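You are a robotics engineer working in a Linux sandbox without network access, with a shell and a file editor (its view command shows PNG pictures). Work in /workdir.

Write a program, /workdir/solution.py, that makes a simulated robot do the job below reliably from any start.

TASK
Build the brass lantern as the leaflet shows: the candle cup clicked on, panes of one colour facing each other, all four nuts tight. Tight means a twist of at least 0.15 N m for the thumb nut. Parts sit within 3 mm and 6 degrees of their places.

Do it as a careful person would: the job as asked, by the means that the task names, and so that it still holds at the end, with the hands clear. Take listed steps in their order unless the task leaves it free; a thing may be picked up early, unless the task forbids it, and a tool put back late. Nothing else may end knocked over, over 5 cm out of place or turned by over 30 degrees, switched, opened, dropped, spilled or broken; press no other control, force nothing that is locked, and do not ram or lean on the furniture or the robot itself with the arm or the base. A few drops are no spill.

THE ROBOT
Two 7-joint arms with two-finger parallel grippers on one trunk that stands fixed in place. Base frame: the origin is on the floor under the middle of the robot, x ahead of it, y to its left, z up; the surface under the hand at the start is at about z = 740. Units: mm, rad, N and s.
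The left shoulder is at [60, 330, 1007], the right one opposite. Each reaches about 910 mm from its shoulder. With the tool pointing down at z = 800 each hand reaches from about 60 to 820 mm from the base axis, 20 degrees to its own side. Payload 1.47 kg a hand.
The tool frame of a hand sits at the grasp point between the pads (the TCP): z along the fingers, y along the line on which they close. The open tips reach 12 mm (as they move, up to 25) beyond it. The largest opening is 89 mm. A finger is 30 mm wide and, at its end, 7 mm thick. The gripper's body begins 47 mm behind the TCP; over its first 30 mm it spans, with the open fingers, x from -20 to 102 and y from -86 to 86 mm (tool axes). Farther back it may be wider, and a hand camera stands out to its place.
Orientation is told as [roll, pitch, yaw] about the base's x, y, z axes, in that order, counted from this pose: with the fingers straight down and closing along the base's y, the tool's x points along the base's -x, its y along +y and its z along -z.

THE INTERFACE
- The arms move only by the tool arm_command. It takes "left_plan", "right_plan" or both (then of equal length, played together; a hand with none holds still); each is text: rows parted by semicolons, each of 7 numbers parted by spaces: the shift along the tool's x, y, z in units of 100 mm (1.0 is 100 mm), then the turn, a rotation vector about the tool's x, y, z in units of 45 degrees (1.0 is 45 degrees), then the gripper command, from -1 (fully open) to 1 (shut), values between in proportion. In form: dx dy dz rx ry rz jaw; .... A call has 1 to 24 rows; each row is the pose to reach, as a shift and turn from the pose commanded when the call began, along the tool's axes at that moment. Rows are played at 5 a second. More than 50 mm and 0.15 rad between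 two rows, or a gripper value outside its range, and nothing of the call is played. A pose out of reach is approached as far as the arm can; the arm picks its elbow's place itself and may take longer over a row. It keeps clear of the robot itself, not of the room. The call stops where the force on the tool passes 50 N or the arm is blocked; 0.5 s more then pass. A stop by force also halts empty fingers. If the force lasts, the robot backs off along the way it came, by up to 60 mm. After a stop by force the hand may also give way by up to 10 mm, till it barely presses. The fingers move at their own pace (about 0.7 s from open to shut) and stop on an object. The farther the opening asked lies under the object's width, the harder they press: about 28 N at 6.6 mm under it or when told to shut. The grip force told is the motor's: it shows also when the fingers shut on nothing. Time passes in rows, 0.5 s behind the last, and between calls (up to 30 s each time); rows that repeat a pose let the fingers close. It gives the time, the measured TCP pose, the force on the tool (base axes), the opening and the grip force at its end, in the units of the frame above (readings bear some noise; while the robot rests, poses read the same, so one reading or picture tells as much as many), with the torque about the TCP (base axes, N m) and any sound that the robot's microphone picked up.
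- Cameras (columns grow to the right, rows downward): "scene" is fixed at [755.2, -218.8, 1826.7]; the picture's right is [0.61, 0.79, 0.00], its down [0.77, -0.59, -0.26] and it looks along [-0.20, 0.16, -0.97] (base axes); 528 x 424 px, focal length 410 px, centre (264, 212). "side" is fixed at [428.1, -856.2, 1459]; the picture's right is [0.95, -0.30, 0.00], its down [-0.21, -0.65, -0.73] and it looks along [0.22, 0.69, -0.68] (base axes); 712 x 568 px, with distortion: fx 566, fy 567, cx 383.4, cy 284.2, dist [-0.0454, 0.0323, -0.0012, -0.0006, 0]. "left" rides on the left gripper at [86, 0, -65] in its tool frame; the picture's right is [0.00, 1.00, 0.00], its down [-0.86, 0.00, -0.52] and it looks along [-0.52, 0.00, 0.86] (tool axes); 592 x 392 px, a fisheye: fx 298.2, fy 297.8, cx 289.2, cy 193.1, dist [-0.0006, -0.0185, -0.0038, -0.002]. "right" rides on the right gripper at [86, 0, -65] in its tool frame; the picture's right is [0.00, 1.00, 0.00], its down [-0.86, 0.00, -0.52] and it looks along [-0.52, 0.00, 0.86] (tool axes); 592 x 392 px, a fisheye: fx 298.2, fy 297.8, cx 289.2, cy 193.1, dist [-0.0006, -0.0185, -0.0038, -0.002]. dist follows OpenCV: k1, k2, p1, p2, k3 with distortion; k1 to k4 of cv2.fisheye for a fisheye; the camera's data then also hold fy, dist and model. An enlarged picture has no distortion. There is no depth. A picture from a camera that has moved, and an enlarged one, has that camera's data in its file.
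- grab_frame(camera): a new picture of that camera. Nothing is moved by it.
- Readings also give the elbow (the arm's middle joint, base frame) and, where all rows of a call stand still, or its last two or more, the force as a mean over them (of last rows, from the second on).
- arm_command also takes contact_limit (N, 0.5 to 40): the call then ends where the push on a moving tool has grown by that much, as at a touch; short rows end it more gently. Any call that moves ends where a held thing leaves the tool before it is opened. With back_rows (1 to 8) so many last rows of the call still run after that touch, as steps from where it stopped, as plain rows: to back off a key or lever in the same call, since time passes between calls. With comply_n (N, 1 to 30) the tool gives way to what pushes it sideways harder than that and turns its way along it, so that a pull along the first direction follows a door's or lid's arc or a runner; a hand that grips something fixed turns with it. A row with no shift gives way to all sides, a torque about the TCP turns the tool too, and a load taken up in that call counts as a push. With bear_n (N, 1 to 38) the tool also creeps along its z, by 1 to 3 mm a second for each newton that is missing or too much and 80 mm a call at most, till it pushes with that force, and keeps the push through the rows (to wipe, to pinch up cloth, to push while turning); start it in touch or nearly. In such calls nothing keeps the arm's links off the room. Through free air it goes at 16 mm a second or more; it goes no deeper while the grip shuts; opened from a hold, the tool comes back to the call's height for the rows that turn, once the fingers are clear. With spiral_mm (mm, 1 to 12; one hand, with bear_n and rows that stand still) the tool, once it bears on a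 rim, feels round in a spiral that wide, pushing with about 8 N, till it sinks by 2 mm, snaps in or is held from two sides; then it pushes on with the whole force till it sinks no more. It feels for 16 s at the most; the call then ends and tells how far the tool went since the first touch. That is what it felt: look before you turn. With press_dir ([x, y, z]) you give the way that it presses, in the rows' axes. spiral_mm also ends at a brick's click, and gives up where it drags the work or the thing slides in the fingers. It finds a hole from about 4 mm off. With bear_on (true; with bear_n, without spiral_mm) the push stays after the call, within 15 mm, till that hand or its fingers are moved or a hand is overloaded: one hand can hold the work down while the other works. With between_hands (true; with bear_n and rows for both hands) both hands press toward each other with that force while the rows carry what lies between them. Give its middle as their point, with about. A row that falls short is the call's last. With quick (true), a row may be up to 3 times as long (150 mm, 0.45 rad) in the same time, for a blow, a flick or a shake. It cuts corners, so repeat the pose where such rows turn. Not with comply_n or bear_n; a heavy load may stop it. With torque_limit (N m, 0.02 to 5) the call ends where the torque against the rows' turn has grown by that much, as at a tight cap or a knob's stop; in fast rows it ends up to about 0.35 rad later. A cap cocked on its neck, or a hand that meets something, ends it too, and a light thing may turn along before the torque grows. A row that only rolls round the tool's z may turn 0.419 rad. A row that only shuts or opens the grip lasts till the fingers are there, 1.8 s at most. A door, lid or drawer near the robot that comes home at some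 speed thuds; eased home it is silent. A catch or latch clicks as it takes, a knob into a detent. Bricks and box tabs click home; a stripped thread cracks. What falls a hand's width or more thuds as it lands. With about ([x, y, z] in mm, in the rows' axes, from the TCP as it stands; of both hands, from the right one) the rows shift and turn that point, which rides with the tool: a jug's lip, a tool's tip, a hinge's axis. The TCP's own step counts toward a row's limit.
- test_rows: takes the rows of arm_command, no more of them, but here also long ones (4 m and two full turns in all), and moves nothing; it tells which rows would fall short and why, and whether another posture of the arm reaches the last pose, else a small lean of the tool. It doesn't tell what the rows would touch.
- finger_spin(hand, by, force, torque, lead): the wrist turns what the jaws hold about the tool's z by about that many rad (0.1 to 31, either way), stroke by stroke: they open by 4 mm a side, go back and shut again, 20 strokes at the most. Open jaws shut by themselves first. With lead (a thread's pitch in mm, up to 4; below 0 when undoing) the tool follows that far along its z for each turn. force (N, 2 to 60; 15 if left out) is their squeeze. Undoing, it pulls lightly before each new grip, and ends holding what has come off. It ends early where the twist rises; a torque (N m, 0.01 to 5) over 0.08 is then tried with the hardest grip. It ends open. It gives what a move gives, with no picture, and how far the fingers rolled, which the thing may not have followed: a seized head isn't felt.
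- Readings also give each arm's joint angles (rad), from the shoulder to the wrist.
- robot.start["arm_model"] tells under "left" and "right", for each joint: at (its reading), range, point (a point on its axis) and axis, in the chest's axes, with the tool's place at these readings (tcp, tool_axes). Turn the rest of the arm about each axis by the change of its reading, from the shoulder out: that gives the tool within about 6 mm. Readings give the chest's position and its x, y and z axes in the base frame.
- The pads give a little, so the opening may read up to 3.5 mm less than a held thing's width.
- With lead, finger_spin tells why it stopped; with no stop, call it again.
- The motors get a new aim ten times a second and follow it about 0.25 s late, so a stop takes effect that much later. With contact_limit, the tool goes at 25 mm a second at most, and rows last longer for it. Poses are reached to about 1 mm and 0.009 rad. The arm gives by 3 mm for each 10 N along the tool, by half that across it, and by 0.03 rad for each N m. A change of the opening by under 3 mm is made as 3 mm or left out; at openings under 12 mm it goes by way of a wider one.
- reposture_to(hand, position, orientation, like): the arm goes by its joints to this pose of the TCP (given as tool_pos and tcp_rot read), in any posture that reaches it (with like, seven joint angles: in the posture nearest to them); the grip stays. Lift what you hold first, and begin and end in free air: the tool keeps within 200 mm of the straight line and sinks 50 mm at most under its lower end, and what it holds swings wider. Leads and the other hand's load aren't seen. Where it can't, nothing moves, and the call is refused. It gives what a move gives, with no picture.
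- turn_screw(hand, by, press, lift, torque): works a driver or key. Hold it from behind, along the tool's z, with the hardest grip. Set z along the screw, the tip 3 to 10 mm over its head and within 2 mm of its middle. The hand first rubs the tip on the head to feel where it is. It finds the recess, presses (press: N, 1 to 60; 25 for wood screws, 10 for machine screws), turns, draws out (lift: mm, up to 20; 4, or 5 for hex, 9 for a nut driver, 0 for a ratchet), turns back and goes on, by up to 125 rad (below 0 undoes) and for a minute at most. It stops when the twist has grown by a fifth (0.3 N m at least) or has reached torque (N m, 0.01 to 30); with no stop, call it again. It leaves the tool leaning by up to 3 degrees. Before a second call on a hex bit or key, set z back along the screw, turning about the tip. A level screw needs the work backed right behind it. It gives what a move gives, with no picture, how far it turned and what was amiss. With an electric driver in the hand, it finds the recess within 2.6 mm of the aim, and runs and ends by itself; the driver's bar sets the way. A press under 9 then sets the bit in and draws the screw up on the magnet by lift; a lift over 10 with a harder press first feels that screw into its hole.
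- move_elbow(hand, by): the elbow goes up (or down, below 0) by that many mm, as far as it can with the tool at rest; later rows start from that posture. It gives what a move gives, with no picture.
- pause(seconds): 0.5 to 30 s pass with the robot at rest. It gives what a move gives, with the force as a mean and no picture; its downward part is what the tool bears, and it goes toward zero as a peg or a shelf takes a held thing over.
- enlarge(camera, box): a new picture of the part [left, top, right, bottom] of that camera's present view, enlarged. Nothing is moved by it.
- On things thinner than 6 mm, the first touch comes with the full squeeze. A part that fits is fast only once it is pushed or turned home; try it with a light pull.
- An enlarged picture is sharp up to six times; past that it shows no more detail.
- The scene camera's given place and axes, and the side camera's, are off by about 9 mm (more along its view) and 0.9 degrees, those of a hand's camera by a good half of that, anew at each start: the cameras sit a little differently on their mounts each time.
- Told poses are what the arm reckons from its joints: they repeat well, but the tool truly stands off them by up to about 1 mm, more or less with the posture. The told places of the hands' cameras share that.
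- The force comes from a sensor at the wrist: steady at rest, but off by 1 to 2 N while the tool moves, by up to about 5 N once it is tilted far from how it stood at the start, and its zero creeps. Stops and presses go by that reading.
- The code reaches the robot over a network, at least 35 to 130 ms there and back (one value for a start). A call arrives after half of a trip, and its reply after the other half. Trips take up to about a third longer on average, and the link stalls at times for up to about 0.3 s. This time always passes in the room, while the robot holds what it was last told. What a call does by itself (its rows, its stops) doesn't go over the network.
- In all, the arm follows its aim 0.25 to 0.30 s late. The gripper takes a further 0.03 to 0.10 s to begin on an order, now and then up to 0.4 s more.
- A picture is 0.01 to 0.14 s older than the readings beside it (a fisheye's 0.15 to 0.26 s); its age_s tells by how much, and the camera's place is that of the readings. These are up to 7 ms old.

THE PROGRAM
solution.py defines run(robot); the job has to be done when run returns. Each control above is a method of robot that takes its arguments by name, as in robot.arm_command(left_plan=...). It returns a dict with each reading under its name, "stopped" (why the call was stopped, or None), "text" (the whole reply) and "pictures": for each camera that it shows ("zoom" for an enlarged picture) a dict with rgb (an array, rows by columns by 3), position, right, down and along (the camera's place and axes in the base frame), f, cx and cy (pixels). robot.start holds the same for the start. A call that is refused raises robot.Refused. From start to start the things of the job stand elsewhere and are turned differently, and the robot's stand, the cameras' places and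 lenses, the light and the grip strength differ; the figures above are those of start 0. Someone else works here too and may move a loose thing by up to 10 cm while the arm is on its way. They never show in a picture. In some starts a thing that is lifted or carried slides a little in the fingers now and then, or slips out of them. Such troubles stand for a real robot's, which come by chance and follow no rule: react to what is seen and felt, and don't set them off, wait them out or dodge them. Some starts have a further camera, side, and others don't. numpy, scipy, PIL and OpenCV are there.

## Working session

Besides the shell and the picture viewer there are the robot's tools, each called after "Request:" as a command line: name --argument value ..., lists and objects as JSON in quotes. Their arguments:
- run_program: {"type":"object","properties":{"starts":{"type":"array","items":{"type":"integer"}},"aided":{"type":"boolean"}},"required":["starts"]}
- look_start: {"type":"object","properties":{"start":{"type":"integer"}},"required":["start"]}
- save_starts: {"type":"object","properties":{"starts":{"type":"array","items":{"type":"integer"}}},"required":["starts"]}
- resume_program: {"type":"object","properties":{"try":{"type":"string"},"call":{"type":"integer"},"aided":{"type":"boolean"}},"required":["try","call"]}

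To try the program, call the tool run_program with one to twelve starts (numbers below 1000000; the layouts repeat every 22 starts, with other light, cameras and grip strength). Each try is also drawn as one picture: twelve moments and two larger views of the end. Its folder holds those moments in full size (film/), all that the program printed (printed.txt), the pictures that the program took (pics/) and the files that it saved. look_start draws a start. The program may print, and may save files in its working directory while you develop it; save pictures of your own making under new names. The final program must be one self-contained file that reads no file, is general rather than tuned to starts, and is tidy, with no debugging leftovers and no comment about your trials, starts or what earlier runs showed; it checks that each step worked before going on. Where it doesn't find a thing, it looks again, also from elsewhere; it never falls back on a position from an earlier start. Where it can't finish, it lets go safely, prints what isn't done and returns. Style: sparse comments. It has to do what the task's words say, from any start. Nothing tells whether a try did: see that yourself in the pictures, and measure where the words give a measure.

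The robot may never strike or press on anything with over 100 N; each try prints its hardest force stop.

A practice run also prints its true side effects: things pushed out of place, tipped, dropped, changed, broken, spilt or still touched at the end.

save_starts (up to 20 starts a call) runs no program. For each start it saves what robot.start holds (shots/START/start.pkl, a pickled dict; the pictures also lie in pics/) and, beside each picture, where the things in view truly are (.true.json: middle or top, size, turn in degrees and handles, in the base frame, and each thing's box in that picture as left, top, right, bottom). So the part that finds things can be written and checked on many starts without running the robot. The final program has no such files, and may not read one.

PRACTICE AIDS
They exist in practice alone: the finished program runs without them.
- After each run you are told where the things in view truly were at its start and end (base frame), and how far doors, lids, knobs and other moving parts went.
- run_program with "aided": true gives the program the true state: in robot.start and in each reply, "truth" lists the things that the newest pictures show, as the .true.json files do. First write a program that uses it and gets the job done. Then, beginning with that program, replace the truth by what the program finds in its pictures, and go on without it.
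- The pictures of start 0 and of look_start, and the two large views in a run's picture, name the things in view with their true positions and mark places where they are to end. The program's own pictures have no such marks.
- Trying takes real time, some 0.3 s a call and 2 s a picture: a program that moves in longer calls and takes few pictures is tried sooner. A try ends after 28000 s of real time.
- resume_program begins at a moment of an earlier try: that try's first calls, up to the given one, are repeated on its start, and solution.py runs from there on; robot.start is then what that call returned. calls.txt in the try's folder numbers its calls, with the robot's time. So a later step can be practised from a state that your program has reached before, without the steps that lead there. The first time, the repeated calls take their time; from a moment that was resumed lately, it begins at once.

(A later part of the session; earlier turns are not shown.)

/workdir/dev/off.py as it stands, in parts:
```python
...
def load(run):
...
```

Request:
run_program --starts '[126,127,128,129,112,113,114,115]'

```text
start 126: the program ran to its end; ended at 1742 s after 525 calls; force stops 0; side effects: none; picture: runs/031_start126/film.png
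truly, at the start (base frame, mm): lantern foot middle [700.0, 18.0, 816.0], turned -2.0 degrees; short candle middle [607.0, -152.0, 779.0], turned 89.0 degrees; corner post middle [720.0, -243.0, 804.0], turned -90.0 degrees; pierced panel middle [545.0, 212.0, 767.0], turned -97.0 degrees; orange pane middle [557.0, 331.0, 785.0], turned -97.0 degrees; corner post middle [720.0, -177.0, 804.0], turned -90.0 degrees; pierced panel middle [610.0, 204.0, 767.0], turned -97.0 degrees; blue pane middle [626.0, 323.0, 785.0], turned -97.0 degrees; corner post middle [650.0, -177.0, 804.0], turned -90.0 degrees; pierced panel middle [676.0, 196.0, 767.0], turned -97.0 degrees; orange pane middle [688.0, 316.0, 785.0], turned -97.0 degrees; corner post middle [650.0, -243.0, 804.0], turned -90.0 degrees; pierced panel middle [741.0, 189.0, 767.0], turned -97.0 degrees; blue pane middle [754.0, 308.0, 785.0], turned -97.0 degrees; domed roof middle [749.0, -455.0, 786.0], turned 38.0 degrees; candle cup middle [530.0, -180.0, 762.0], turned 21.0 degrees
truly, at the end (base frame, mm): lantern foot middle [569.0, 1.0, 816.0], turned -17.0 degrees; short candle middle [569.0, 1.0, 806.0], turned 147.0 degrees; corner post middle [507.0, -32.0, 819.0], turned -18.0 degrees; pierced panel middle [521.0, 16.0, 782.0], turned -107.0 degrees; orange pane middle [554.0, -46.0, 836.0], turned 163.0 degrees; corner post middle [602.0, -61.0, 819.0], turned -106.0 degrees; pierced panel middle [555.0, -47.0, 782.0], turned -17.0 degrees; blue pane middle [521.0, 16.0, 836.0], turned 73.0 degrees; corner post middle [631.0, 35.0, 819.0], turned -17.0 degrees; pierced panel middle [616.0, -12.0, 782.0], turned -107.0 degrees; orange pane middle [584.0, 49.0, 836.0], turned 163.0 degrees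; corner post middle [536.0, 64.0, 819.0], turned -17.0 degrees; pierced panel middle [583.0, 50.0, 782.0], turned 163.0 degrees; blue pane middle [617.0, -13.0, 836.0], turned 73.0 degrees; domed roof middle [569.0, 2.0, 911.0], turned 73.0 degrees; candle cup middle [569.0, 1.0, 778.0], turned 65.0 degrees
The lantern is built.

start 127: the program ran to its end; ended at 1893 s after 515 calls; force stops 0; side effects: none; picture: runs/031_start127/film.png
truly, at the start (base frame, mm): lantern foot middle [720.0, 49.0, 816.0], turned 87.0 degrees; short candle middle [557.0, -172.0, 779.0], turned -92.0 degrees; corner post middle [717.0, -181.0, 804.0], turned -92.0 degrees; pierced panel middle [554.0, 262.0, 767.0], turned -93.0 degrees; orange pane middle [560.0, 382.0, 785.0], turned -93.0 degrees; corner post middle [719.0, -115.0, 804.0], turned -92.0 degrees; pierced panel middle [620.0, 259.0, 767.0], turned -93.0 degrees; blue pane middle [629.0, 378.0, 785.0], turned -93.0 degrees; corner post middle [649.0, -113.0, 804.0], turned -92.0 degrees; pierced panel middle [686.0, 255.0, 767.0], turned -93.0 degrees; orange pane middle [691.0, 375.0, 785.0], turned -93.0 degrees; corner post middle [647.0, -179.0, 804.0], turned -92.0 degrees; pierced panel middle [752.0, 251.0, 767.0], turned -93.0 degrees; blue pane middle [757.0, 371.0, 785.0], turned -93.0 degrees; domed roof middle [675.0, -391.0, 786.0], turned -155.0 degrees; candle cup middle [509.0, -101.0, 759.0], turned -172.0 degrees
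truly, at the end (base frame, mm): lantern foot middle [572.0, 23.0, 816.0], turned 64.0 degrees; short candle middle [573.0, 23.0, 806.0], turned -73.0 degrees; corner post middle [550.0, 90.0, 819.0], turned -26.0 degrees; pierced panel middle [594.0, 68.0, 782.0], turned -26.0 degrees; orange pane middle [528.0, 45.0, 836.0], turned 64.0 degrees; corner post middle [505.0, 0.0, 819.0], turned -28.0 degrees; pierced panel middle [528.0, 45.0, 782.0], turned -116.0 degrees; blue pane middle [595.0, 67.0, 836.0], turned 154.0 degrees; corner post middle [595.0, -44.0, 819.0], turned -26.0 degrees; pierced panel middle [550.0, -22.0, 782.0], turned -26.0 degrees; orange pane middle [617.0, 1.0, 836.0], turned 64.0 degrees; corner post middle [640.0, 45.0, 819.0], turned -25.0 degrees; pierced panel middle [618.0, 1.0, 782.0], turned 64.0 degrees; blue pane middle [550.0, -22.0, 836.0], turned 154.0 degrees; domed roof middle [573.0, 23.0, 911.0], turned -116.0 degrees; candle cup middle [572.0, 23.0, 778.0], turned -168.0 degrees
The lantern is built.

start 128: the program ran to its end; ended at 1821 s after 550 calls; force stops 0; side effects: none; picture: runs/031_start128/film.png
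truly, at the start (base frame, mm): lantern foot middle [684.0, -23.0, 816.0], turned 109.0 degrees; short candle middle [608.0, -226.0, 779.0], turned -114.0 degrees; corner post middle [720.0, -243.0, 804.0], turned -90.0 degrees; pierced panel middle [536.0, 184.0, 767.0], turned -89.0 degrees; orange pane middle [533.0, 304.0, 785.0], turned -89.0 degrees; corner post middle [720.0, -177.0, 804.0], turned -90.0 degrees; pierced panel middle [602.0, 185.0, 767.0], turned -89.0 degrees; blue pane middle [602.0, 305.0, 785.0], turned -89.0 degrees; corner post middle [650.0, -177.0, 804.0], turned -90.0 degrees; pierced panel middle [668.0, 185.0, 767.0], turned -89.0 degrees; orange pane middle [665.0, 305.0, 785.0], turned -89.0 degrees; corner post middle [650.0, -243.0, 804.0], turned -90.0 degrees; pierced panel middle [734.0, 186.0, 767.0], turned -89.0 degrees; blue pane middle [731.0, 306.0, 785.0], turned -89.0 degrees; domed roof middle [695.0, -461.0, 786.0], turned 45.0 degrees; candle cup middle [512.0, -167.0, 760.0], turned -15.0 degrees
truly, at the end (base frame, mm): lantern foot middle [567.0, -9.0, 816.0], turned 110.0 degrees; short candle middle [566.0, -9.0, 806.0], turned -79.0 degrees; corner post middle [502.0, 20.0, 819.0], turned -70.0 degrees; pierced panel middle [550.0, 38.0, 782.0], turned -160.0 degrees; orange pane middle [520.0, -27.0, 836.0], turned -70.0 degrees; corner post middle [537.0, -74.0, 819.0], turned -70.0 degrees; pierced panel middle [519.0, -26.0, 782.0], turned -70.0 degrees; blue pane middle [549.0, 38.0, 836.0], turned 20.0 degrees; corner post middle [631.0, -39.0, 819.0], turned -70.0 degrees; pierced panel middle [583.0, -56.0, 782.0], turned 20.0 degrees; orange pane middle [614.0, 8.0, 836.0], turned -70.0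 degrees; corner post middle [596.0, 55.0, 819.0], turned -70.0 degrees; pierced panel middle [614.0, 8.0, 782.0], turned -70.0 degrees; blue pane middle [584.0, -56.0, 836.0], turned 20.0 degrees; domed roof middle [567.0, -8.0, 911.0], turned 110.0 degrees; candle cup middle [567.0, -9.0, 778.0], turned -38.0 degrees
mishap 366 719s the fingers missed the nut
The lantern is built.

start 129: the program ran to its end; ended at 1638 s after 533 calls; force stops 0; side effects: none; picture: runs/031_start129/film.png
truly, at the start (base frame, mm): lantern foot middle [743.0, -16.0, 816.0], turned 160.0 degrees; short candle middle [602.0, -178.0, 779.0], turned 3.0 degrees; corner post middle [724.0, -239.0, 804.0], turned -91.0 degrees; pierced panel middle [553.0, 202.0, 767.0], turned -96.0 degrees; orange pane middle [564.0, 322.0, 785.0], turned -96.0 degrees; corner post middle [725.0, -173.0, 804.0], turned -91.0 degrees; pierced panel middle [619.0, 196.0, 767.0], turned -96.0 degrees; blue pane middle [633.0, 315.0, 785.0], turned -96.0 degrees; corner post middle [655.0, -172.0, 804.0], turned -91.0 degrees; pierced panel middle [685.0, 189.0, 767.0], turned -96.0 degrees; orange pane middle [695.0, 308.0, 785.0], turned -96.0 degrees; corner post middle [654.0, -238.0, 804.0], turned -91.0 degrees; pierced panel middle [750.0, 182.0, 767.0], turned -96.0 degrees; blue pane middle [761.0, 302.0, 785.0], turned -96.0 degrees; domed roof middle [736.0, -367.0, 786.0], turned 27.0 degrees; candle cup middle [512.0, -147.0, 759.0], turned -97.0 degrees
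truly, at the end (base frame, mm): lantern foot middle [569.0, 5.0, 816.0], turned 147.0 degrees; short candle middle [568.0, 5.0, 806.0], turned 60.0 degrees; corner post middle [500.0, -10.0, 819.0], turned -35.0 degrees; pierced panel middle [528.0, 33.0, 782.0], turned -122.0 degrees; orange pane middle [541.0, -37.0, 836.0], turned 147.0 degrees; corner post middle [584.0, -64.0, 819.0], turned -33.0 degrees; pierced panel middle [542.0, -36.0, 782.0], turned -33.0 degrees; blue pane middle [527.0, 32.0, 836.0], turned -123.0 degrees; corner post middle [638.0, 20.0, 819.0], turned -32.0 degrees; pierced panel middle [611.0, -22.0, 782.0], turned -123.0 degrees; orange pane middle [596.0, 48.0, 836.0], turned 147.0 degrees; corner post middle [554.0, 74.0, 819.0], turned -32.0 degrees; pierced panel middle [596.0, 47.0, 782.0], turned 147.0 degrees; blue pane middle [611.0, -22.0, 836.0], turned 57.0 degrees; domed roof middle [570.0, 5.0, 911.0], turned 57.0 degrees; candle cup middle [569.0, 5.0, 778.0], turned -102.0 degrees
mishap 94 262s the cup didn't go in
mishap 426 969s the nut didn't go in
The lantern is built.

start 112: the program ran to its end; ended at 2043 s after 645 calls; force stops 0; side effects: none; picture: runs/031_start112/film.png
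truly, at the start (base frame, mm): lantern foot middle [679.0, 33.0, 816.0], turned 89.0 degrees; short candle middle [685.0, -206.0, 779.0], turned 0.0 degrees; corner post middle [720.0, -193.0, 804.0], turned -90.0 degrees; pierced panel middle [539.0, 249.0, 767.0], turned -94.0 degrees; orange pane middle [546.0, 369.0, 785.0], turned -94.0 degrees; corner post middle [720.0, -127.0, 804.0], turned -90.0 degrees; pierced panel middle [605.0, 245.0, 767.0], turned -94.0 degrees; blue pane middle [615.0, 364.0, 785.0], turned -94.0 degrees; corner post middle [650.0, -127.0, 804.0], turned -90.0 degrees; pierced panel middle [671.0, 240.0, 767.0], turned -94.0 degrees; orange pane middle [677.0, 360.0, 785.0], turned -94.0 degrees; corner post middle [650.0, -193.0, 804.0], turned -90.0 degrees; pierced panel middle [737.0, 236.0, 767.0], turned -94.0 degrees; blue pane middle [743.0, 356.0, 785.0], turned -94.0 degrees; domed roof middle [686.0, -450.0, 784.0], turned -68.0 degrees; candle cup middle [560.0, -130.0, 762.0], turned -90.0 degrees
truly, at the end (base frame, mm): lantern foot middle [567.0, 13.0, 816.0], turned 75.0 degrees; short candle middle [567.0, 13.0, 806.0], turned 60.0 degrees; corner post middle [506.0, -22.0, 819.0], turned -17.0 degrees; pierced panel middle [519.0, 27.0, 782.0], turned -105.0 degrees; orange pane middle [555.0, -35.0, 836.0], turned 165.0 degrees; corner post middle [603.0, -48.0, 819.0], turned -108.0 degrees; pierced panel middle [555.0, -35.0, 782.0], turned -14.0 degrees; blue pane middle [520.0, 26.0, 836.0], turned 75.0 degrees; corner post middle [629.0, 49.0, 819.0], turned -14.0 degrees; pierced panel middle [616.0, 1.0, 782.0], turned -105.0 degrees; orange pane middle [581.0, 62.0, 836.0], turned 165.0 degrees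; corner post middle [532.0, 74.0, 819.0], turned -15.0 degrees; pierced panel middle [580.0, 61.0, 782.0], turned -15.0 degrees; blue pane middle [616.0, 1.0, 836.0], turned 75.0 degrees; domed roof middle [567.0, 13.0, 911.0], turned -16.0 degrees; candle cup middle [567.0, 13.0, 778.0], turned -60.0 degrees
mishap 387 765s the nut met something on its way down
mishap 393 773s the nut met something on its way down
mishap 395 775s the left hand was stopped: it fell short
mishap 401 783s the nut met something on its way down
mishap 403 785s the left hand was stopped: it fell short
mishap 411 796s the left hand was stopped: it fell short
mishap 421 817s the fingers missed the nut
The lantern is built.

start 113: the program ran to its end; ended at 1715 s after 515 calls; force stops 0; side effects: none; picture: runs/031_start113/film.png
truly, at the start (base frame, mm): lantern foot middle [727.0, 60.0, 816.0], turned -148.0 degrees; short candle middle [566.0, -150.0, 779.0], turned -119.0 degrees; corner post middle [720.0, -193.0, 804.0], turned -90.0 degrees; pierced panel middle [539.0, 254.0, 767.0], turned -94.0 degrees; orange pane middle [545.0, 374.0, 785.0], turned -94.0 degrees; corner post middle [720.0, -127.0, 804.0], turned -90.0 degrees; pierced panel middle [605.0, 250.0, 767.0], turned -94.0 degrees; blue pane middle [615.0, 369.0, 785.0], turned -94.0 degrees; corner post middle [650.0, -127.0, 804.0], turned -90.0 degrees; pierced panel middle [671.0, 246.0, 767.0], turned -94.0 degrees; orange pane middle [677.0, 365.0, 785.0], turned -94.0 degrees; corner post middle [650.0, -193.0, 804.0], turned -90.0 degrees; pierced panel middle [737.0, 241.0, 767.0], turned -94.0 degrees; blue pane middle [743.0, 361.0, 785.0], turned -94.0 degrees; domed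 roof middle [667.0, -316.0, 786.0], turned 167.0 degrees; candle cup middle [588.0, -101.0, 762.0], turned -10.0 degrees
truly, at the end (base frame, mm): lantern foot middle [567.0, 21.0, 816.0], turned -144.0 degrees; short candle middle [567.0, 21.0, 806.0], turned -98.0 degrees; corner post middle [497.0, 33.0, 819.0], turned -54.0 degrees; pierced panel middle [538.0, 62.0, 782.0], turned 36.0 degrees; orange pane middle [526.0, -7.0, 836.0], turned 126.0 degrees; corner post middle [556.0, -49.0, 819.0], turned -56.0 degrees; pierced panel middle [526.0, -8.0, 782.0], turned -54.0 degrees; blue pane middle [538.0, 62.0, 836.0], turned -144.0 degrees; corner post middle [637.0, 10.0, 819.0], turned -54.0 degrees; pierced panel middle [597.0, -19.0, 782.0], turned 36.0 degrees; orange pane middle [608.0, 51.0, 836.0], turned 126.0 degrees; corner post middle [578.0, 91.0, 819.0], turned -55.0 degrees; pierced panel middle [607.0, 51.0, 782.0], turned -54.0 degrees; blue pane middle [596.0, -19.0, 836.0], turned -144.0 degrees; domed roof middle [567.0, 22.0, 911.0], turned -144.0 degrees; candle cup middle [567.0, 21.0, 778.0], turned -78.0 degrees
The lantern is built.

start 114: the program ran to its end; ended at 1912 s after 610 calls; force stops 0; side effects: none; picture: runs/031_start114/film.png
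truly, at the start (base frame, mm): lantern foot middle [688.0, -83.0, 816.0], turned -124.0 degrees; short candle middle [572.0, -336.0, 779.0], turned -87.0 degrees; corner post middle [733.0, -332.0, 804.0], turned -87.0 degrees; pierced panel middle [543.0, 110.0, 767.0], turned -91.0 degrees; orange pane middle [544.0, 230.0, 785.0], turned -91.0 degrees; corner post middle [729.0, -266.0, 804.0], turned -87.0 degrees; pierced panel middle [609.0, 108.0, 767.0], turned -91.0 degrees; blue pane middle [614.0, 228.0, 785.0], turned -91.0 degrees; corner post middle [659.0, -270.0, 804.0], turned -87.0 degrees; pierced panel middle [675.0, 107.0, 767.0], turned -91.0 degrees; orange pane middle [676.0, 227.0, 785.0], turned -91.0 degrees; corner post middle [663.0, -336.0, 804.0], turned -87.0 degrees; pierced panel middle [741.0, 105.0, 767.0], turned -91.0 degrees; blue pane middle [742.0, 225.0, 785.0], turned -91.0 degrees; domed roof middle [713.0, -586.0, 784.0], turned 118.0 degrees; candle cup middle [569.0, -278.0, 762.0], turned -87.0 degrees
truly, at the end (base frame, mm): lantern foot middle [566.0, -61.0, 816.0], turned -128.0 degrees; short candle middle [566.0, -62.0, 806.0], turned -50.0 degrees; corner post middle [575.0, -132.0, 819.0], turned -38.0 degrees; pierced panel middle [526.0, -30.0, 782.0], turned -128.0 degrees; orange pane middle [535.0, -102.0, 836.0], turned -38.0 degrees; corner post middle [496.0, -70.0, 819.0], turned -38.0 degrees; pierced panel middle [535.0, -100.0, 782.0], turned 142.0 degrees; blue pane middle [526.0, -31.0, 836.0], turned -128.0 degrees; corner post middle [557.0, 9.0, 819.0], turned -38.0 degrees; pierced panel middle [605.0, -93.0, 782.0], turned 52.0 degrees; orange pane middle [596.0, -23.0, 836.0], turned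 -38.0 degrees; corner post middle [636.0, -52.0, 819.0], turned -35.0 degrees; pierced panel middle [597.0, -22.0, 782.0], turned -38.0 degrees; blue pane middle [606.0, -92.0, 836.0], turned -128.0 degrees; domed roof middle [566.0, -63.0, 911.0], turned 142.0 degrees; candle cup middle [566.0, -61.0, 778.0], turned -94.0 degrees
mishap 342 672s the pane slipped out of the fingers
mishap 433 848s the nut didn't go in
mishap 477 1073s the nut didn't go in
mishap 569 1589s the nut didn't go in
mishap 577 1598s the nut didn't go in
mishap 586 1609s the nut didn't go in
The lantern is built.

start 115: the program ran to its end; ended at 1823 s after 554 calls; force stops 0; side effects: none; picture: runs/031_start115/film.png
truly, at the start (base frame, mm): lantern foot middle [674.0, 10.0, 816.0], turned 15.0 degrees; short candle middle [554.0, -240.0, 779.0], turned -86.0 degrees; corner post middle [713.0, -233.0, 804.0], turned -86.0 degrees; pierced panel middle [555.0, 194.0, 767.0], turned -89.0 degrees; orange pane middle [551.0, 314.0, 785.0], turned -89.0 degrees; corner post middle [709.0, -167.0, 804.0], turned -86.0 degrees; pierced panel middle [621.0, 196.0, 767.0], turned -89.0 degrees; blue pane middle [621.0, 316.0, 785.0], turned -89.0 degrees; corner post middle [639.0, -172.0, 804.0], turned -86.0 degrees; pierced panel middle [687.0, 197.0, 767.0], turned -89.0 degrees; orange pane middle [683.0, 317.0, 785.0], turned -89.0 degrees; corner post middle [644.0, -238.0, 804.0], turned -86.0 degrees; pierced panel middle [753.0, 198.0, 767.0], turned -89.0 degrees; blue pane middle [749.0, 318.0, 785.0], turned -89.0 degrees; domed roof middle [726.0, -424.0, 786.0], turned 61.0 degrees; candle cup middle [518.0, -164.0, 762.0], turned -176.0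 degrees
truly, at the end (base frame, mm): lantern foot middle [572.0, 8.0, 816.0], turned 36.0 degrees; short candle middle [571.0, 8.0, 806.0], turned -64.0 degrees; corner post middle [502.0, 19.0, 819.0], turned -54.0 degrees; pierced panel middle [542.0, 49.0, 782.0], turned 36.0 degrees; orange pane middle [531.0, -22.0, 836.0], turned -54.0 degrees; corner post middle [561.0, -62.0, 819.0], turned -54.0 degrees; pierced panel middle [531.0, -21.0, 782.0], turned -54.0 degrees; blue pane middle [542.0, 49.0, 836.0], turned 36.0 degrees; corner post middle [642.0, -3.0, 819.0], turned -54.0 degrees; pierced panel middle [601.0, -32.0, 782.0], turned 36.0 degrees; orange pane middle [612.0, 38.0, 836.0], turned -54.0 degrees; corner post middle [583.0, 78.0, 819.0], turned -53.0 degrees; pierced panel middle [612.0, 38.0, 782.0], turned -54.0 degrees; blue pane middle [602.0, -32.0, 836.0], turned 36.0 degrees; domed roof middle [572.0, 9.0, 911.0], turned 126.0 degrees; candle cup middle [572.0, 8.0, 778.0], turned -154.0 degrees
mishap 263 542s the pane slipped out of the fingers
mishap 348 692s the pane slipped out of the fingers
mishap 536 1638s the nut didn't go in
The lantern is built.
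```

```bash
cd /workdir; awk '/#37[5-9] |#38[0-9] /{p=1} p{print} /#42[0-3] /{exit}' runs/031_start112/log.txt | grep -v "^    P " | cut -c1-250
```

```text
  #375 738s/799 l arm_c n17  -> [490.8, 98.3, 977.2] F[0.7, 0.3, 0.0] T[0.0, 0.09, -0.07] op40.9/0.0 q[0.5, -0.3, -0.0, 2.5, 0.4, 0.3, -0.9]  e[-0.1, 0.3, -0.7][0.2, 0.01, -0.2]
  #376 742s/802 l arm_c n17  -> [533.5, -158.0, 877.9] F[1.0, 0.4, 0.2] T[0.0, 0.12, -0.09] op40.9/0.1 q[0.8, 0.5, -0.0, 1.9, -0.8, 0.1, -1.2]  e[-0.7, -0.0, 0.3][-0.05, -0.22, -0.06]
  #377 746s/804 l arm_c n16  -> [556.8, -298.6, 821.8] F[0.5, 0.5, 0.1] T[-0.02, 0.07, -0.08] op40.9/0.0 q[0.8, 1.0, 0.2, 1.2, -0.9, 0.4, -2.1]  e[-1.3, 0.2, 0.5][-0.31, 0.14, -0.02]
  sight nut [616.4, -332.2, 762.2] R[52.1, -91.2, -91.2] scores [0.53, 0.3, 0.12, 0.12] 
  #379 748s/806 l arm_c n2  -> [565.9, -302.3, 809.8] F[0.7, 0.2, 0.0] T[0.01, 0.08, -0.05] op40.9/0.1 q[0.8, 1.1, 0.2, 1.1, -0.9, 0.4, -2.1]  e[-0.7, 0.5, 0.1][-0.13, 0.01, -0.14]
  #380 750s/807 l arm_c n8 {'contact_limit': 4} -> [587.9, -316.2, 779.9] F[0.9, 0.2, 0.1] T[0.01, 0.11, -0.08] op40.9/0.0 q[0.8, 1.3, 0.2, 0.8, -0.9, 0.5, -2.2]  e[-0.9, -0.4, 0.9][-0.19, -0.09, -0.09]
  feel -> 1.0110322240676373 1.6s
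  #381 752s/808 l arm_c n1  -> [588.2, -315.9, 779.3] F[0.6, 0.5, -0.2] T[-0.04, 0.05, -0.09] op24.9/27.6 q[0.8, 1.3, 0.2, 0.8, -0.9, 0.5, -2.2]  e[-0.6, -0.1, 0.3][-0.11, -0.14, -0.01]
  close_in -> None 3.1s
  take -> ('left', '[-13.8, -0.0, 33.6] R[-97.5, 97.5, -45.5]') 15.9s
  #382 753s/809 l arm_c n4  -> [588.1, -316.0, 814.6] F[0.8, 0.4, -0.3] T[0.0, 0.11, -0.09] op24.9/28.1 q[0.8, 1.2, 0.2, 0.9, -0.8, 0.5, -2.2]  e[-0.7, -0.2, 0.6][-0.11, -0.14, -0.13]
  #383 758s/814 l arm_c n20  -> [593.2, -314.8, 835.0] F[0.5, 0.3, -0.5] T[0.0, 0.06, -0.07] op24.9/27.7 q[0.7, 1.2, 0.4, 1.0, -0.4, 0.3, -1.3]  e[-0.6, -0.2, 0.0][-0.08, -0.04, 0.06]
  #384 762s/818 l arm_c n19  -> [596.5, -313.7, 809.0] F[0.6, 0.3, -0.4] T[0.03, 0.06, -0.08] op24.9/28.0 q[0.5, 1.3, 0.6, 1.0, 0.0, 0.2, -0.8]  e[-1.1, 0.0, -0.1][0.22, -0.02, -0.12]
  load score [0.68, 0.68] step [-0.62, 0.08, 1.39] [-0.03, -0.02, 0.05] doubt [0.33, 0.06, 0.27] [0.29, 1.4, 0.39]
  #386 763s/821 l arm_c n2  -> [596.7, -314.0, 802.6] F[0.7, 0.4, -0.6] T[0.01, 0.06, -0.08] op24.9/27.7 q[0.5, 1.3, 0.6, 1.0, 0.0, 0.2, -0.8]  e[-0.8, -0.9, 0.1][0.25, -0.02, -0.17]
  #387 765s/827 l arm_c n9 {'contact_limit': 4} -> [599.5, -321.4, 805.7] F[0.4, 0.4, -0.4] T[0.01, 0.03, -0.07] op24.9/28.4 q[0.5, 1.3, 0.6, 0.9, 0.0, 0.2, -0.9] ['the left forearm leant on something, up to 41 N', 'stopped in row 9 (left hand): the 
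  feel -> 27.176470742318095 5.4s
  !! set_aside the nut met something on its way down
MISHAP 387 try 1 the nut met something on its way down
=== saved m387 call 387 time 765.3 real 827 cpu 90 rss 478
  #388 767s/829 l arm_c n4  -> [600.3, -320.3, 816.5] F[0.6, 0.2, -0.5] T[0.02, 0.05, -0.09] op24.9/27.7 q[0.5, 1.3, 0.6, 1.0, 0.0, 0.2, -0.8] ['the left forearm leant on something, up to 6 N'] e[0.8, 1.1, -1.2][0.04, 0.08, 0.08]
  #389 768s/830 l arm_c n3  -> [598.9, -321.7, 832.1] F[0.5, 0.3, -0.6] T[0.01, 0.04, -0.08] op24.9/28.2 q[0.5, 1.3, 0.6, 1.0, 0.0, 0.2, -0.8]  e[-0.6, -0.3, -0.1][0.04, 0.08, 0.02]
  plan left nut [603.6, -339.1, 815.6] None 0.0s
  !! take no grasp suits the nut
  plan left nut [603.6, -339.1, 815.6] ('cost 1.23', '[0.1, 17.5, 33.5] R[97.6, -97.5, 45.5]', 41, 'pick', [23.93, 0.4, -1.16, 1.13], [0.21, -0.76, -0.62], 'place', [14.79, 0.4, -1.11, 1.1], [0.2, -0.74, -0.64]) 0.0s
  take -> ('left', '[-14.4, 0.1, 34.9] R[-97.6, 97.5, -45.5]') 0.0s
  #390 770s/831 l arm_c n6  -> [597.0, -325.6, 810.1] F[0.8, 0.4, -0.4] T[0.01, 0.07, -0.11] op24.9/27.9 q[0.6, 1.3, 0.6, 0.9, 0.0, 0.3, -0.8]  e[-0.5, -0.5, -0.4][-0.08, -0.11, -0.06]
  load score [0.71, 0.71] step [-0.13, 0.01, 0.12] [-0.0, 0.16, 0.01] doubt [0.35, 0.06, 0.25] [0.29, 1.4, 0.39]
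  #392 771s/833 l arm_c n2  -> [597.1, -324.9, 803.1] F[0.5, 0.5, -0.4] T[0.01, 0.05, -0.08] op24.9/27.7 q[0.6, 1.3, 0.6, 0.9, 0.0, 0.3, -0.8]  e[-0.4, 0.2, 0.4][-0.24, -0.16, -0.06]
  #393 773s/837 l arm_c n9 {'contact_limit': 4} -> [599.1, -330.1, 797.0] F[0.5, 0.4, -0.5] T[0.0, 0.05, -0.09] op24.9/27.7 q[0.6, 1.4, 0.6, 0.8, 0.0, 0.2, -0.8] ['the left forearm leant on something, up to 30 N'] e[1.7, -5.1, 18.2][-1.14, -1.0, -0.2
  feel -> 18.20249679981968 3.8s
  !! set_aside the nut met something on its way down
MISHAP 393 try 2 the nut met something on its way down
=== saved m393 call 393 time 773.2 real 837 cpu 90 rss 478
  #394 775s/840 l arm_c n4  -> [593.7, -328.7, 792.6] F[0.8, 0.6, -0.5] T[-0.02, 0.08, -0.1] op24.9/28.0 q[0.6, 1.4, 0.6, 0.9, 0.0, 0.3, -0.8] ['the left forearm leant on something, up to 30 N'] e[-5.4, 1.4, -16.4][0.76, 0.94, -0.2]
  #395 775s/842 l arm_c n1  -> [593.7, -328.6, 792.6] F[0.7, 0.5, -0.5] T[0.0, 0.07, -0.09] op24.9/27.8 q[0.6, 1.4, 0.6, 0.9, 0.0, 0.3, -0.8] ['the left forearm leant on something, up to 9 N'] e[0.0, 0.1, 0.0][-0.0, 0.0, -0.0]
  !! recover the left hand was stopped: it fell short
MISHAP 395 try 3 the left hand was stopped: it fell short
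=== saved m395 call 395 time 775.3 real 842 cpu 90 rss 478
  #396 777s/844 l arm_c n4  -> [597.9, -325.2, 802.9] F[0.6, 0.5, -0.5] T[0.0, 0.06, -0.08] op24.9/27.4 q[0.6, 1.3, 0.6, 0.9, 0.0, 0.3, -0.8] ['the left forearm leant on something, up to 9 N'] e[4.2, 3.5, -1.7][0.25, -0.05, 0.36]
  #397 778s/845 l arm_c n4  -> [592.9, -328.7, 832.7] F[0.6, 0.7, -0.6] T[-0.04, 0.05, -0.09] op24.9/28.1 q[0.6, 1.3, 0.6, 0.9, 0.0, 0.3, -0.8]  e[-0.8, 0.0, 0.1][0.25, -0.05, 0.36]
  plan left nut [597.4, -345.7, 815.6] None 0.0s
  !! take no grasp suits the nut
  plan left nut [597.4, -345.7, 815.6] ('cost 1.22', '[0.1, 17.5, 33.7] R[97.7, -97.6, 45.4]', 41, 'pick', [20.95, 0.41, -1.09, 1.01], [0.2, -0.74, -0.64], 'place', [10.77, 0.41, -1.07, 1.03], [0.2, -0.74, -0.64]) 0.0s
  take -> ('left', '[-14.5, 0.1, 35.1] R[-97.7, 97.6, -45.4]') 0.0s
  #398 780s/847 l arm_c n5  -> [597.9, -330.8, 810.6] F[0.7, 0.5, -0.6] T[-0.03, 0.06, -0.09] op24.9/28.0 q[0.6, 1.3, 0.6, 0.8, 0.0, 0.3, -0.8]  e[0.4, 0.3, -0.1][-0.05, 0.24, -0.06]
  load score [0.7, 0.71] step [-0.04, -0.0, 0.03] [0.0, 0.15, 0.0] doubt [0.35, 0.06, 0.25] [0.29, 1.4, 0.39]
  #400 781s/849 l arm_c n2  -> [597.3, -331.6, 803.2] F[0.6, 0.6, -0.6] T[-0.03, 0.06, -0.09] op24.9/27.9 q[0.6, 1.4, 0.6, 0.8, 0.0, 0.3, -0.8]  e[-0.2, -0.5, 0.4][-0.19, 0.19, -0.05]
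  #401 783s/853 l arm_c n9 {'contact_limit': 4} -> [598.9, -334.2, 790.9] F[0.7, 0.4, -0.7] T[-0.03, 0.05, -0.09] op24.9/28.0 q[0.6, 1.4, 0.6, 0.8, 0.0, 0.3, -0.8] ['the left forearm leant on something, up to 20 N'] e[1.4, -3.0, 12.0][-0.81, -0.49, -
  feel -> 12.021296092608804 3.9s
  !! set_aside the nut met something on its way down
MISHAP 401 try 4 the nut met something on its way down
=== saved m401 call 401 time 783.2 real 853 cpu 91 rss 478
  #402 785s/855 l arm_c n4  -> [597.6, -331.6, 790.6] F[0.6, 0.4, -0.6] T[-0.02, 0.06, -0.08] op24.9/28.1 q[0.6, 1.4, 0.6, 0.8, 0.0, 0.3, -0.8] ['the left forearm leant on something, up to 20 N'] e[-1.3, 2.6, -12.3][0.72, 0.65, 0.1]
  #403 785s/856 l arm_c n1  -> [597.7, -331.6, 790.7] F[0.6, 0.4, -0.6] T[0.0, 0.05, -0.08] op24.9/28.6 q[0.6, 1.4, 0.6, 0.8, 0.0, 0.3, -0.8]  e[0.1, 0.0, 0.1][0.0, 0.0, -0.0]
  !! recover the left hand was stopped: it fell short
MISHAP 403 try 5 the left hand was stopped: it fell short
=== saved m403 call 403 time 785.4 real 856 cpu 91 rss 478
  #404 787s/857 l arm_c n4  -> [597.8, -331.4, 802.9] F[0.6, 0.5, -0.6] T[-0.02, 0.05, -0.08] op24.9/27.4 q[0.6, 1.4, 0.6, 0.8, 0.0, 0.3, -0.8]  e[0.2, 0.2, 0.3][-0.0, -0.0, 0.0]
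  #405 788s/859 l arm_c n4  -> [596.8, -331.8, 832.7] F[0.5, 0.4, -0.6] T[-0.01, 0.04, -0.08] op24.9/28.7 q[0.6, 1.3, 0.6, 0.9, 0.0, 0.3, -0.8]  e[-0.8, -0.2, -0.1][-0.0, -0.0, 0.0]
  plan left nut [601.2, -348.8, 815.5] None 0.0s
  !! take no grasp suits the nut
  plan left nut [601.2, -348.8, 815.5] ('cost 1.74', '[0.1, 17.5, 33.8] R[97.8, -97.7, 45.3]', 41, 'pick', [15.83, 0.43, -1.06, 0.95], [0.19, -0.74, -0.65], 'place', [10.59, 0.41, -1.06, 1.02], [0.2, -0.74, -0.65]) 0.0s
  take -> ('left', '[-14.5, 0.1, 35.2] R[-97.8, 97.7, -45.3]') 0.0s
  #406 790s/860 l arm_c n5  -> [597.9, -331.0, 810.3] F[0.6, 0.4, -0.5] T[0.01, 0.06, -0.08] op24.9/28.2 q[0.6, 1.3, 0.6, 0.8, 0.0, 0.3, -0.8]  e[0.4, 0.1, -0.5][0.24, -0.11, -0.09]
  load score [0.7, 0.71] step [-0.01, -0.0, 0.01] [0.0, 0.13, 0.0] doubt [0.35, 0.06, 0.25] [0.29, 1.4, 0.39]
  #408 791s/862 l arm_c n2  -> [597.4, -331.4, 803.0] F[0.6, 0.5, -0.7] T[-0.02, 0.05, -0.09] op24.9/27.9 q[0.6, 1.4, 0.6, 0.8, 0.0, 0.3, -0.8]  e[-0.2, -0.3, 0.2][0.12, -0.15, -0.09]
  #409 793s/866 l arm_c n9 {'contact_limit': 4} -> [598.8, -333.6, 788.7] F[0.7, 0.6, -0.7] T[-0.03, 0.06, -0.11] op24.9/27.9 q[0.6, 1.4, 0.6, 0.8, 0.0, 0.3, -0.8] ['the left forearm leant on something, up to 17 N'] e[1.3, -2.4, 9.8][-0.37, -0.61, -0
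  feel -> 9.844899353260915 3.6s
  #410 794s/867 l arm_c n1  -> [598.6, -334.6, 789.2] F[0.8, 0.4, 0.0] T[0.0, 0.08, -0.11] op40.9/0.0 q[0.6, 1.4, 0.6, 0.8, 0.0, 0.3, -0.8] ['the left forearm leant on something, up to 20 N'] e[-0.2, -1.0, 0.5][-0.35, -0.01, 0.03]
  #411 796s/869 l arm_c n4  -> [597.8, -331.1, 819.4] F[0.5, 0.6, 0.1] T[-0.02, 0.05, -0.08] op40.9/0.0 q[0.6, 1.3, 0.6, 0.9, 0.0, 0.3, -0.8] ['the left forearm leant on something, up to 19 N'] e[-1.0, 2.5, -9.7][0.39, 0.56, 0.1]
  !! set_aside the left hand was stopped: it fell short
MISHAP 411 try 6 the left hand was stopped: it fell short
=== saved m411 call 411 time 795.8 real 869 cpu 91 rss 478
  #412 797s/869 l arm_c n3  -> [597.7, -331.5, 829.2] F[0.5, 0.4, 0.0] T[0.0, 0.05, -0.07] op40.9/0.2 q[0.6, 1.3, 0.6, 0.9, 0.0, 0.3, -0.8]  e[-0.1, -0.4, 0.2][-0.0, -0.0, 0.0]
  plan left nut [603.4, -350.6, 771.5] None 0.1s
  plan right nut [603.4, -350.6, 771.5] ('cost 0.18', '[0.0, 0.0, 37.0] R[173.9, -46.6, 0.0]', 41, 'pick', [183.25, 0.71, -0.23, 0.01], [0.01, -0.01, -1.0], 'place', [83.67, 1.16, 0.61, 0.0], [0.0, -0.0, -1.0]) 0.3s
  #413 802s/873 l arm_c n18  -> [478.5, 38.7, 975.2] F[0.5, 0.2, 0.3] T[0.0, 0.08, -0.06] op40.9/0.1 q[-0.1, -0.1, 0.6, 2.2, 0.5, 0.8, -0.3]  e[-0.3, -0.0, -0.1][-0.11, -0.24, 0.02]
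  #414 806s/875 l arm_c n18  -> [349.6, 440.1, 1020.0] F[0.5, 0.5, 0.0] T[-0.08, 0.09, -0.01] op40.9/0.0 q[-0.6, -0.6, 0.2, 2.4, 0.1, 1.3, 0.0]  e[-0.4, 0.1, 0.0][-0.25, -0.14, 0.03]
  #415 810s/877 r arm_c n15  -> [603.4, -349.8, 848.4] F[0.0, -0.1, -0.2] T[0.06, -0.02, 0.02] op40.3/0.0 q[-0.0, 0.4, -0.0, 1.9, 0.0, 0.8, 0.2]  e[0.9, 0.4, 1.4][0.02, -0.1, -0.05]
  sight nut [603.5, -350.7, 749.9] R[-0.2, -0.3, 14.8] scores [0.41, 0.37, 0.33, 0.18] 
  #417 811s/880 r arm_c n2  -> [603.4, -350.7, 827.8] F[0.2, 0.1, -0.2] T[0.03, 0.01, 0.03] op40.3/0.1 q[-0.0, 0.4, -0.0, 1.9, 0.0, 0.8, 0.2]  e[0.4, -0.3, 0.9][-0.09, -0.28, -0.11]
  #418 814s/882 r arm_c n8 {'contact_limit': 4} -> [604.0, -350.9, 787.9] F[0.1, 0.0, -0.2] T[0.05, 0.0, 0.02] op40.0/0.1 q[-0.0, 0.5, -0.0, 1.9, 0.0, 0.7, 0.2]  e[0.8, -0.4, 1.0][-0.09, -0.28, -0.05]
  feel -> 1.0366697795442614 1.7s
  #419 815s/882 r arm_c n1  -> [604.0, -350.9, 787.9] F[-0.2, 0.1, -0.2] T[0.03, -0.03, 0.02] op0.0/20.9 q[-0.0, 0.5, -0.0, 1.9, 0.0, 0.7, 0.2]  e[0.8, -0.4, 1.0][-0.09, -0.28, -0.17]
  #420 816s/883 r arm_c n1  -> [604.0, -350.9, 787.9] F[0.0, -0.1, -0.2] T[0.06, 0.0, 0.02] op41.2/0.0 q[-0.0, 0.5, -0.0, 1.9, 0.0, 0.7, 0.2]  e[0.8, -0.4, 1.0][-0.09, -0.28, -0.17]
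```

```bash
cd /workdir; grep -c "leant" runs/0[23]*/log.txt | grep -v ":0"; grep -h "leant" runs/0[23]*/log.txt | grep -o "the [a-z]* [a-z ]* leant on [a-z ]*" | sort | uniq -c; for f in $(grep -l leant runs/0[23]*/log.txt); do echo $f; grep leant $f | head -3 | cut -c1-260; done; python3 - <<'E'
import pickle,glob,numpy as np
np.set_printoptions(precision=2,suppress=True)
f=glob.glob('/workdir/shots/*/start.pkl')[0]; s=pickle.load(open(f,'rb')); m=s['arm_model']['left']
for k,v in m.items(): print(k,np.array(v))
st=pickle.load(open('/workdir/runs/031_start112/st_m387.pkl','rb')); r=st['readings']
for k in r:
    if k.startswith('left') or k=='text': print(k,r[k])
E
```

```text
runs/031_start112/log.txt:11
     11 the left forearm leant on something
runs/031_start112/log.txt
  #387 765s/827 l arm_c n9 {'contact_limit': 4} -> [599.5, -321.4, 805.7] F[0.4, 0.4, -0.4] T[0.01, 0.03, -0.07] op24.9/28.4 q[0.5, 1.3, 0.6, 0.9, 0.0, 0.2, -0.9] ['the left forearm leant on something, up to 41 N', 'stopped in row 9 (left hand): the arm was bl
  #388 767s/829 l arm_c n4  -> [600.3, -320.3, 816.5] F[0.6, 0.2, -0.5] T[0.02, 0.05, -0.09] op24.9/27.7 q[0.5, 1.3, 0.6, 1.0, 0.0, 0.2, -0.8] ['the left forearm leant on something, up to 6 N'] e[0.8, 1.1, -1.2][0.04, 0.08, 0.08]
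  #393 773s/837 l arm_c n9 {'contact_limit': 4} -> [599.1, -330.1, 797.0] F[0.5, 0.4, -0.5] T[0.0, 0.05, -0.09] op24.9/27.7 q[0.6, 1.4, 0.6, 0.8, 0.0, 0.2, -0.8] ['the left forearm leant on something, up to 30 N'] e[1.7, -5.1, 18.2][-1.14, -1.0, -0.21]
at [ 0.64 -0.19 -0.4   2.14 -0.08  1.18 -2.86]
range [[-3.05  3.05]
 [-2.02  2.06]
 [-3.05  3.05]
 [-0.05  3.16]
 [-3.05  3.05]
 [-1.66  3.11]
 [-3.05  3.05]]
point [[ 60.  330.    0. ]
 [ 60.  330.    0. ]
 [ 15.8 363.2 287.7]
 [ 66.  350.8 296.9]
 [399.6 259.3 236.6]
 [399.6 259.3 236.6]
 [472.6 237.9 139.7]]
axis [[ 0.    0.   -1.  ]
 [ 0.6   0.8   0.  ]
 [ 0.15 -0.11 -0.98]
 [ 0.25  0.97 -0.07]
 [-0.89  0.26  0.38]
 [ 0.28  0.96 -0.  ]
 [-0.    0.    1.  ]]
slides [False False False False False False False]
tcp [472.6 237.9 -10.1]
tool_axes [[-1. -0. -0.]
 [-0.  1. -0.]
 [ 0. -0. -1.]]
text time: 765.3
left_tool_pos: [599.5, -321.4, 805.7]
left_tcp_rot: [-0.021, 0.902, 1.812]
left_force: [0.4, 0.4, -0.4]
left_torque: [0.01, 0.03, -0.07]
left_opening: 24.9
left_gripper_force: 28.4
left_joint angles: [0.541, 1.325, 0.627, 0.944, 0.03, 0.216, -0.862]
left_elbow: [297.0, 151.8, 1036.9]
right_tool_pos: [350.9, -439.6, 1020.6]
right_tcp_rot: [-0.004, 0.005, 2.644]
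right_force: [0.0, -0.1, 0.0]
right_torque: [0.06, -0.01, 0.02]
right_opening: 40.0
right_gripper_force: 0.0
right_joint angles: [-0.166, -0.59, -0.155, 2.412, -0.087, 1.309, 0.225]
right_elbow: [-60.1, -317.9, 1279.2]
left joints allow a turn about the tool's z of: [2.618, -4.363]
the left forearm leant on something, up to 41 N
chest position: [-0.1, 0.0, 1006.9]
chest axes: [[1.0, 0.0, 0.0001], [0.0, 1.0, 0.0], [-0.0001, 0.0, 1.0]]
stops so far: 1
stopped in row 9 (left hand): the arm was blocked (forearm on something outside); the commanded pose is now the measured one
left_tool_pos [599.5, -321.4, 805.7]
left_tcp_rot [-0.021, 0.902, 1.812]
left_force [0.4, 0.4, -0.4]
left_torque [0.01, 0.03, -0.07]
left_opening 24.9
left_gripper_force 28.4
left_joint angles [0.541, 1.325, 0.627, 0.944, 0.03, 0.216, -0.862]
left_elbow [297.0, 151.8, 1036.9]
left_mean force [0.76, 0.29, -0.45]
left joints allow a turn about the tool's z of [2.618, -4.363]
```

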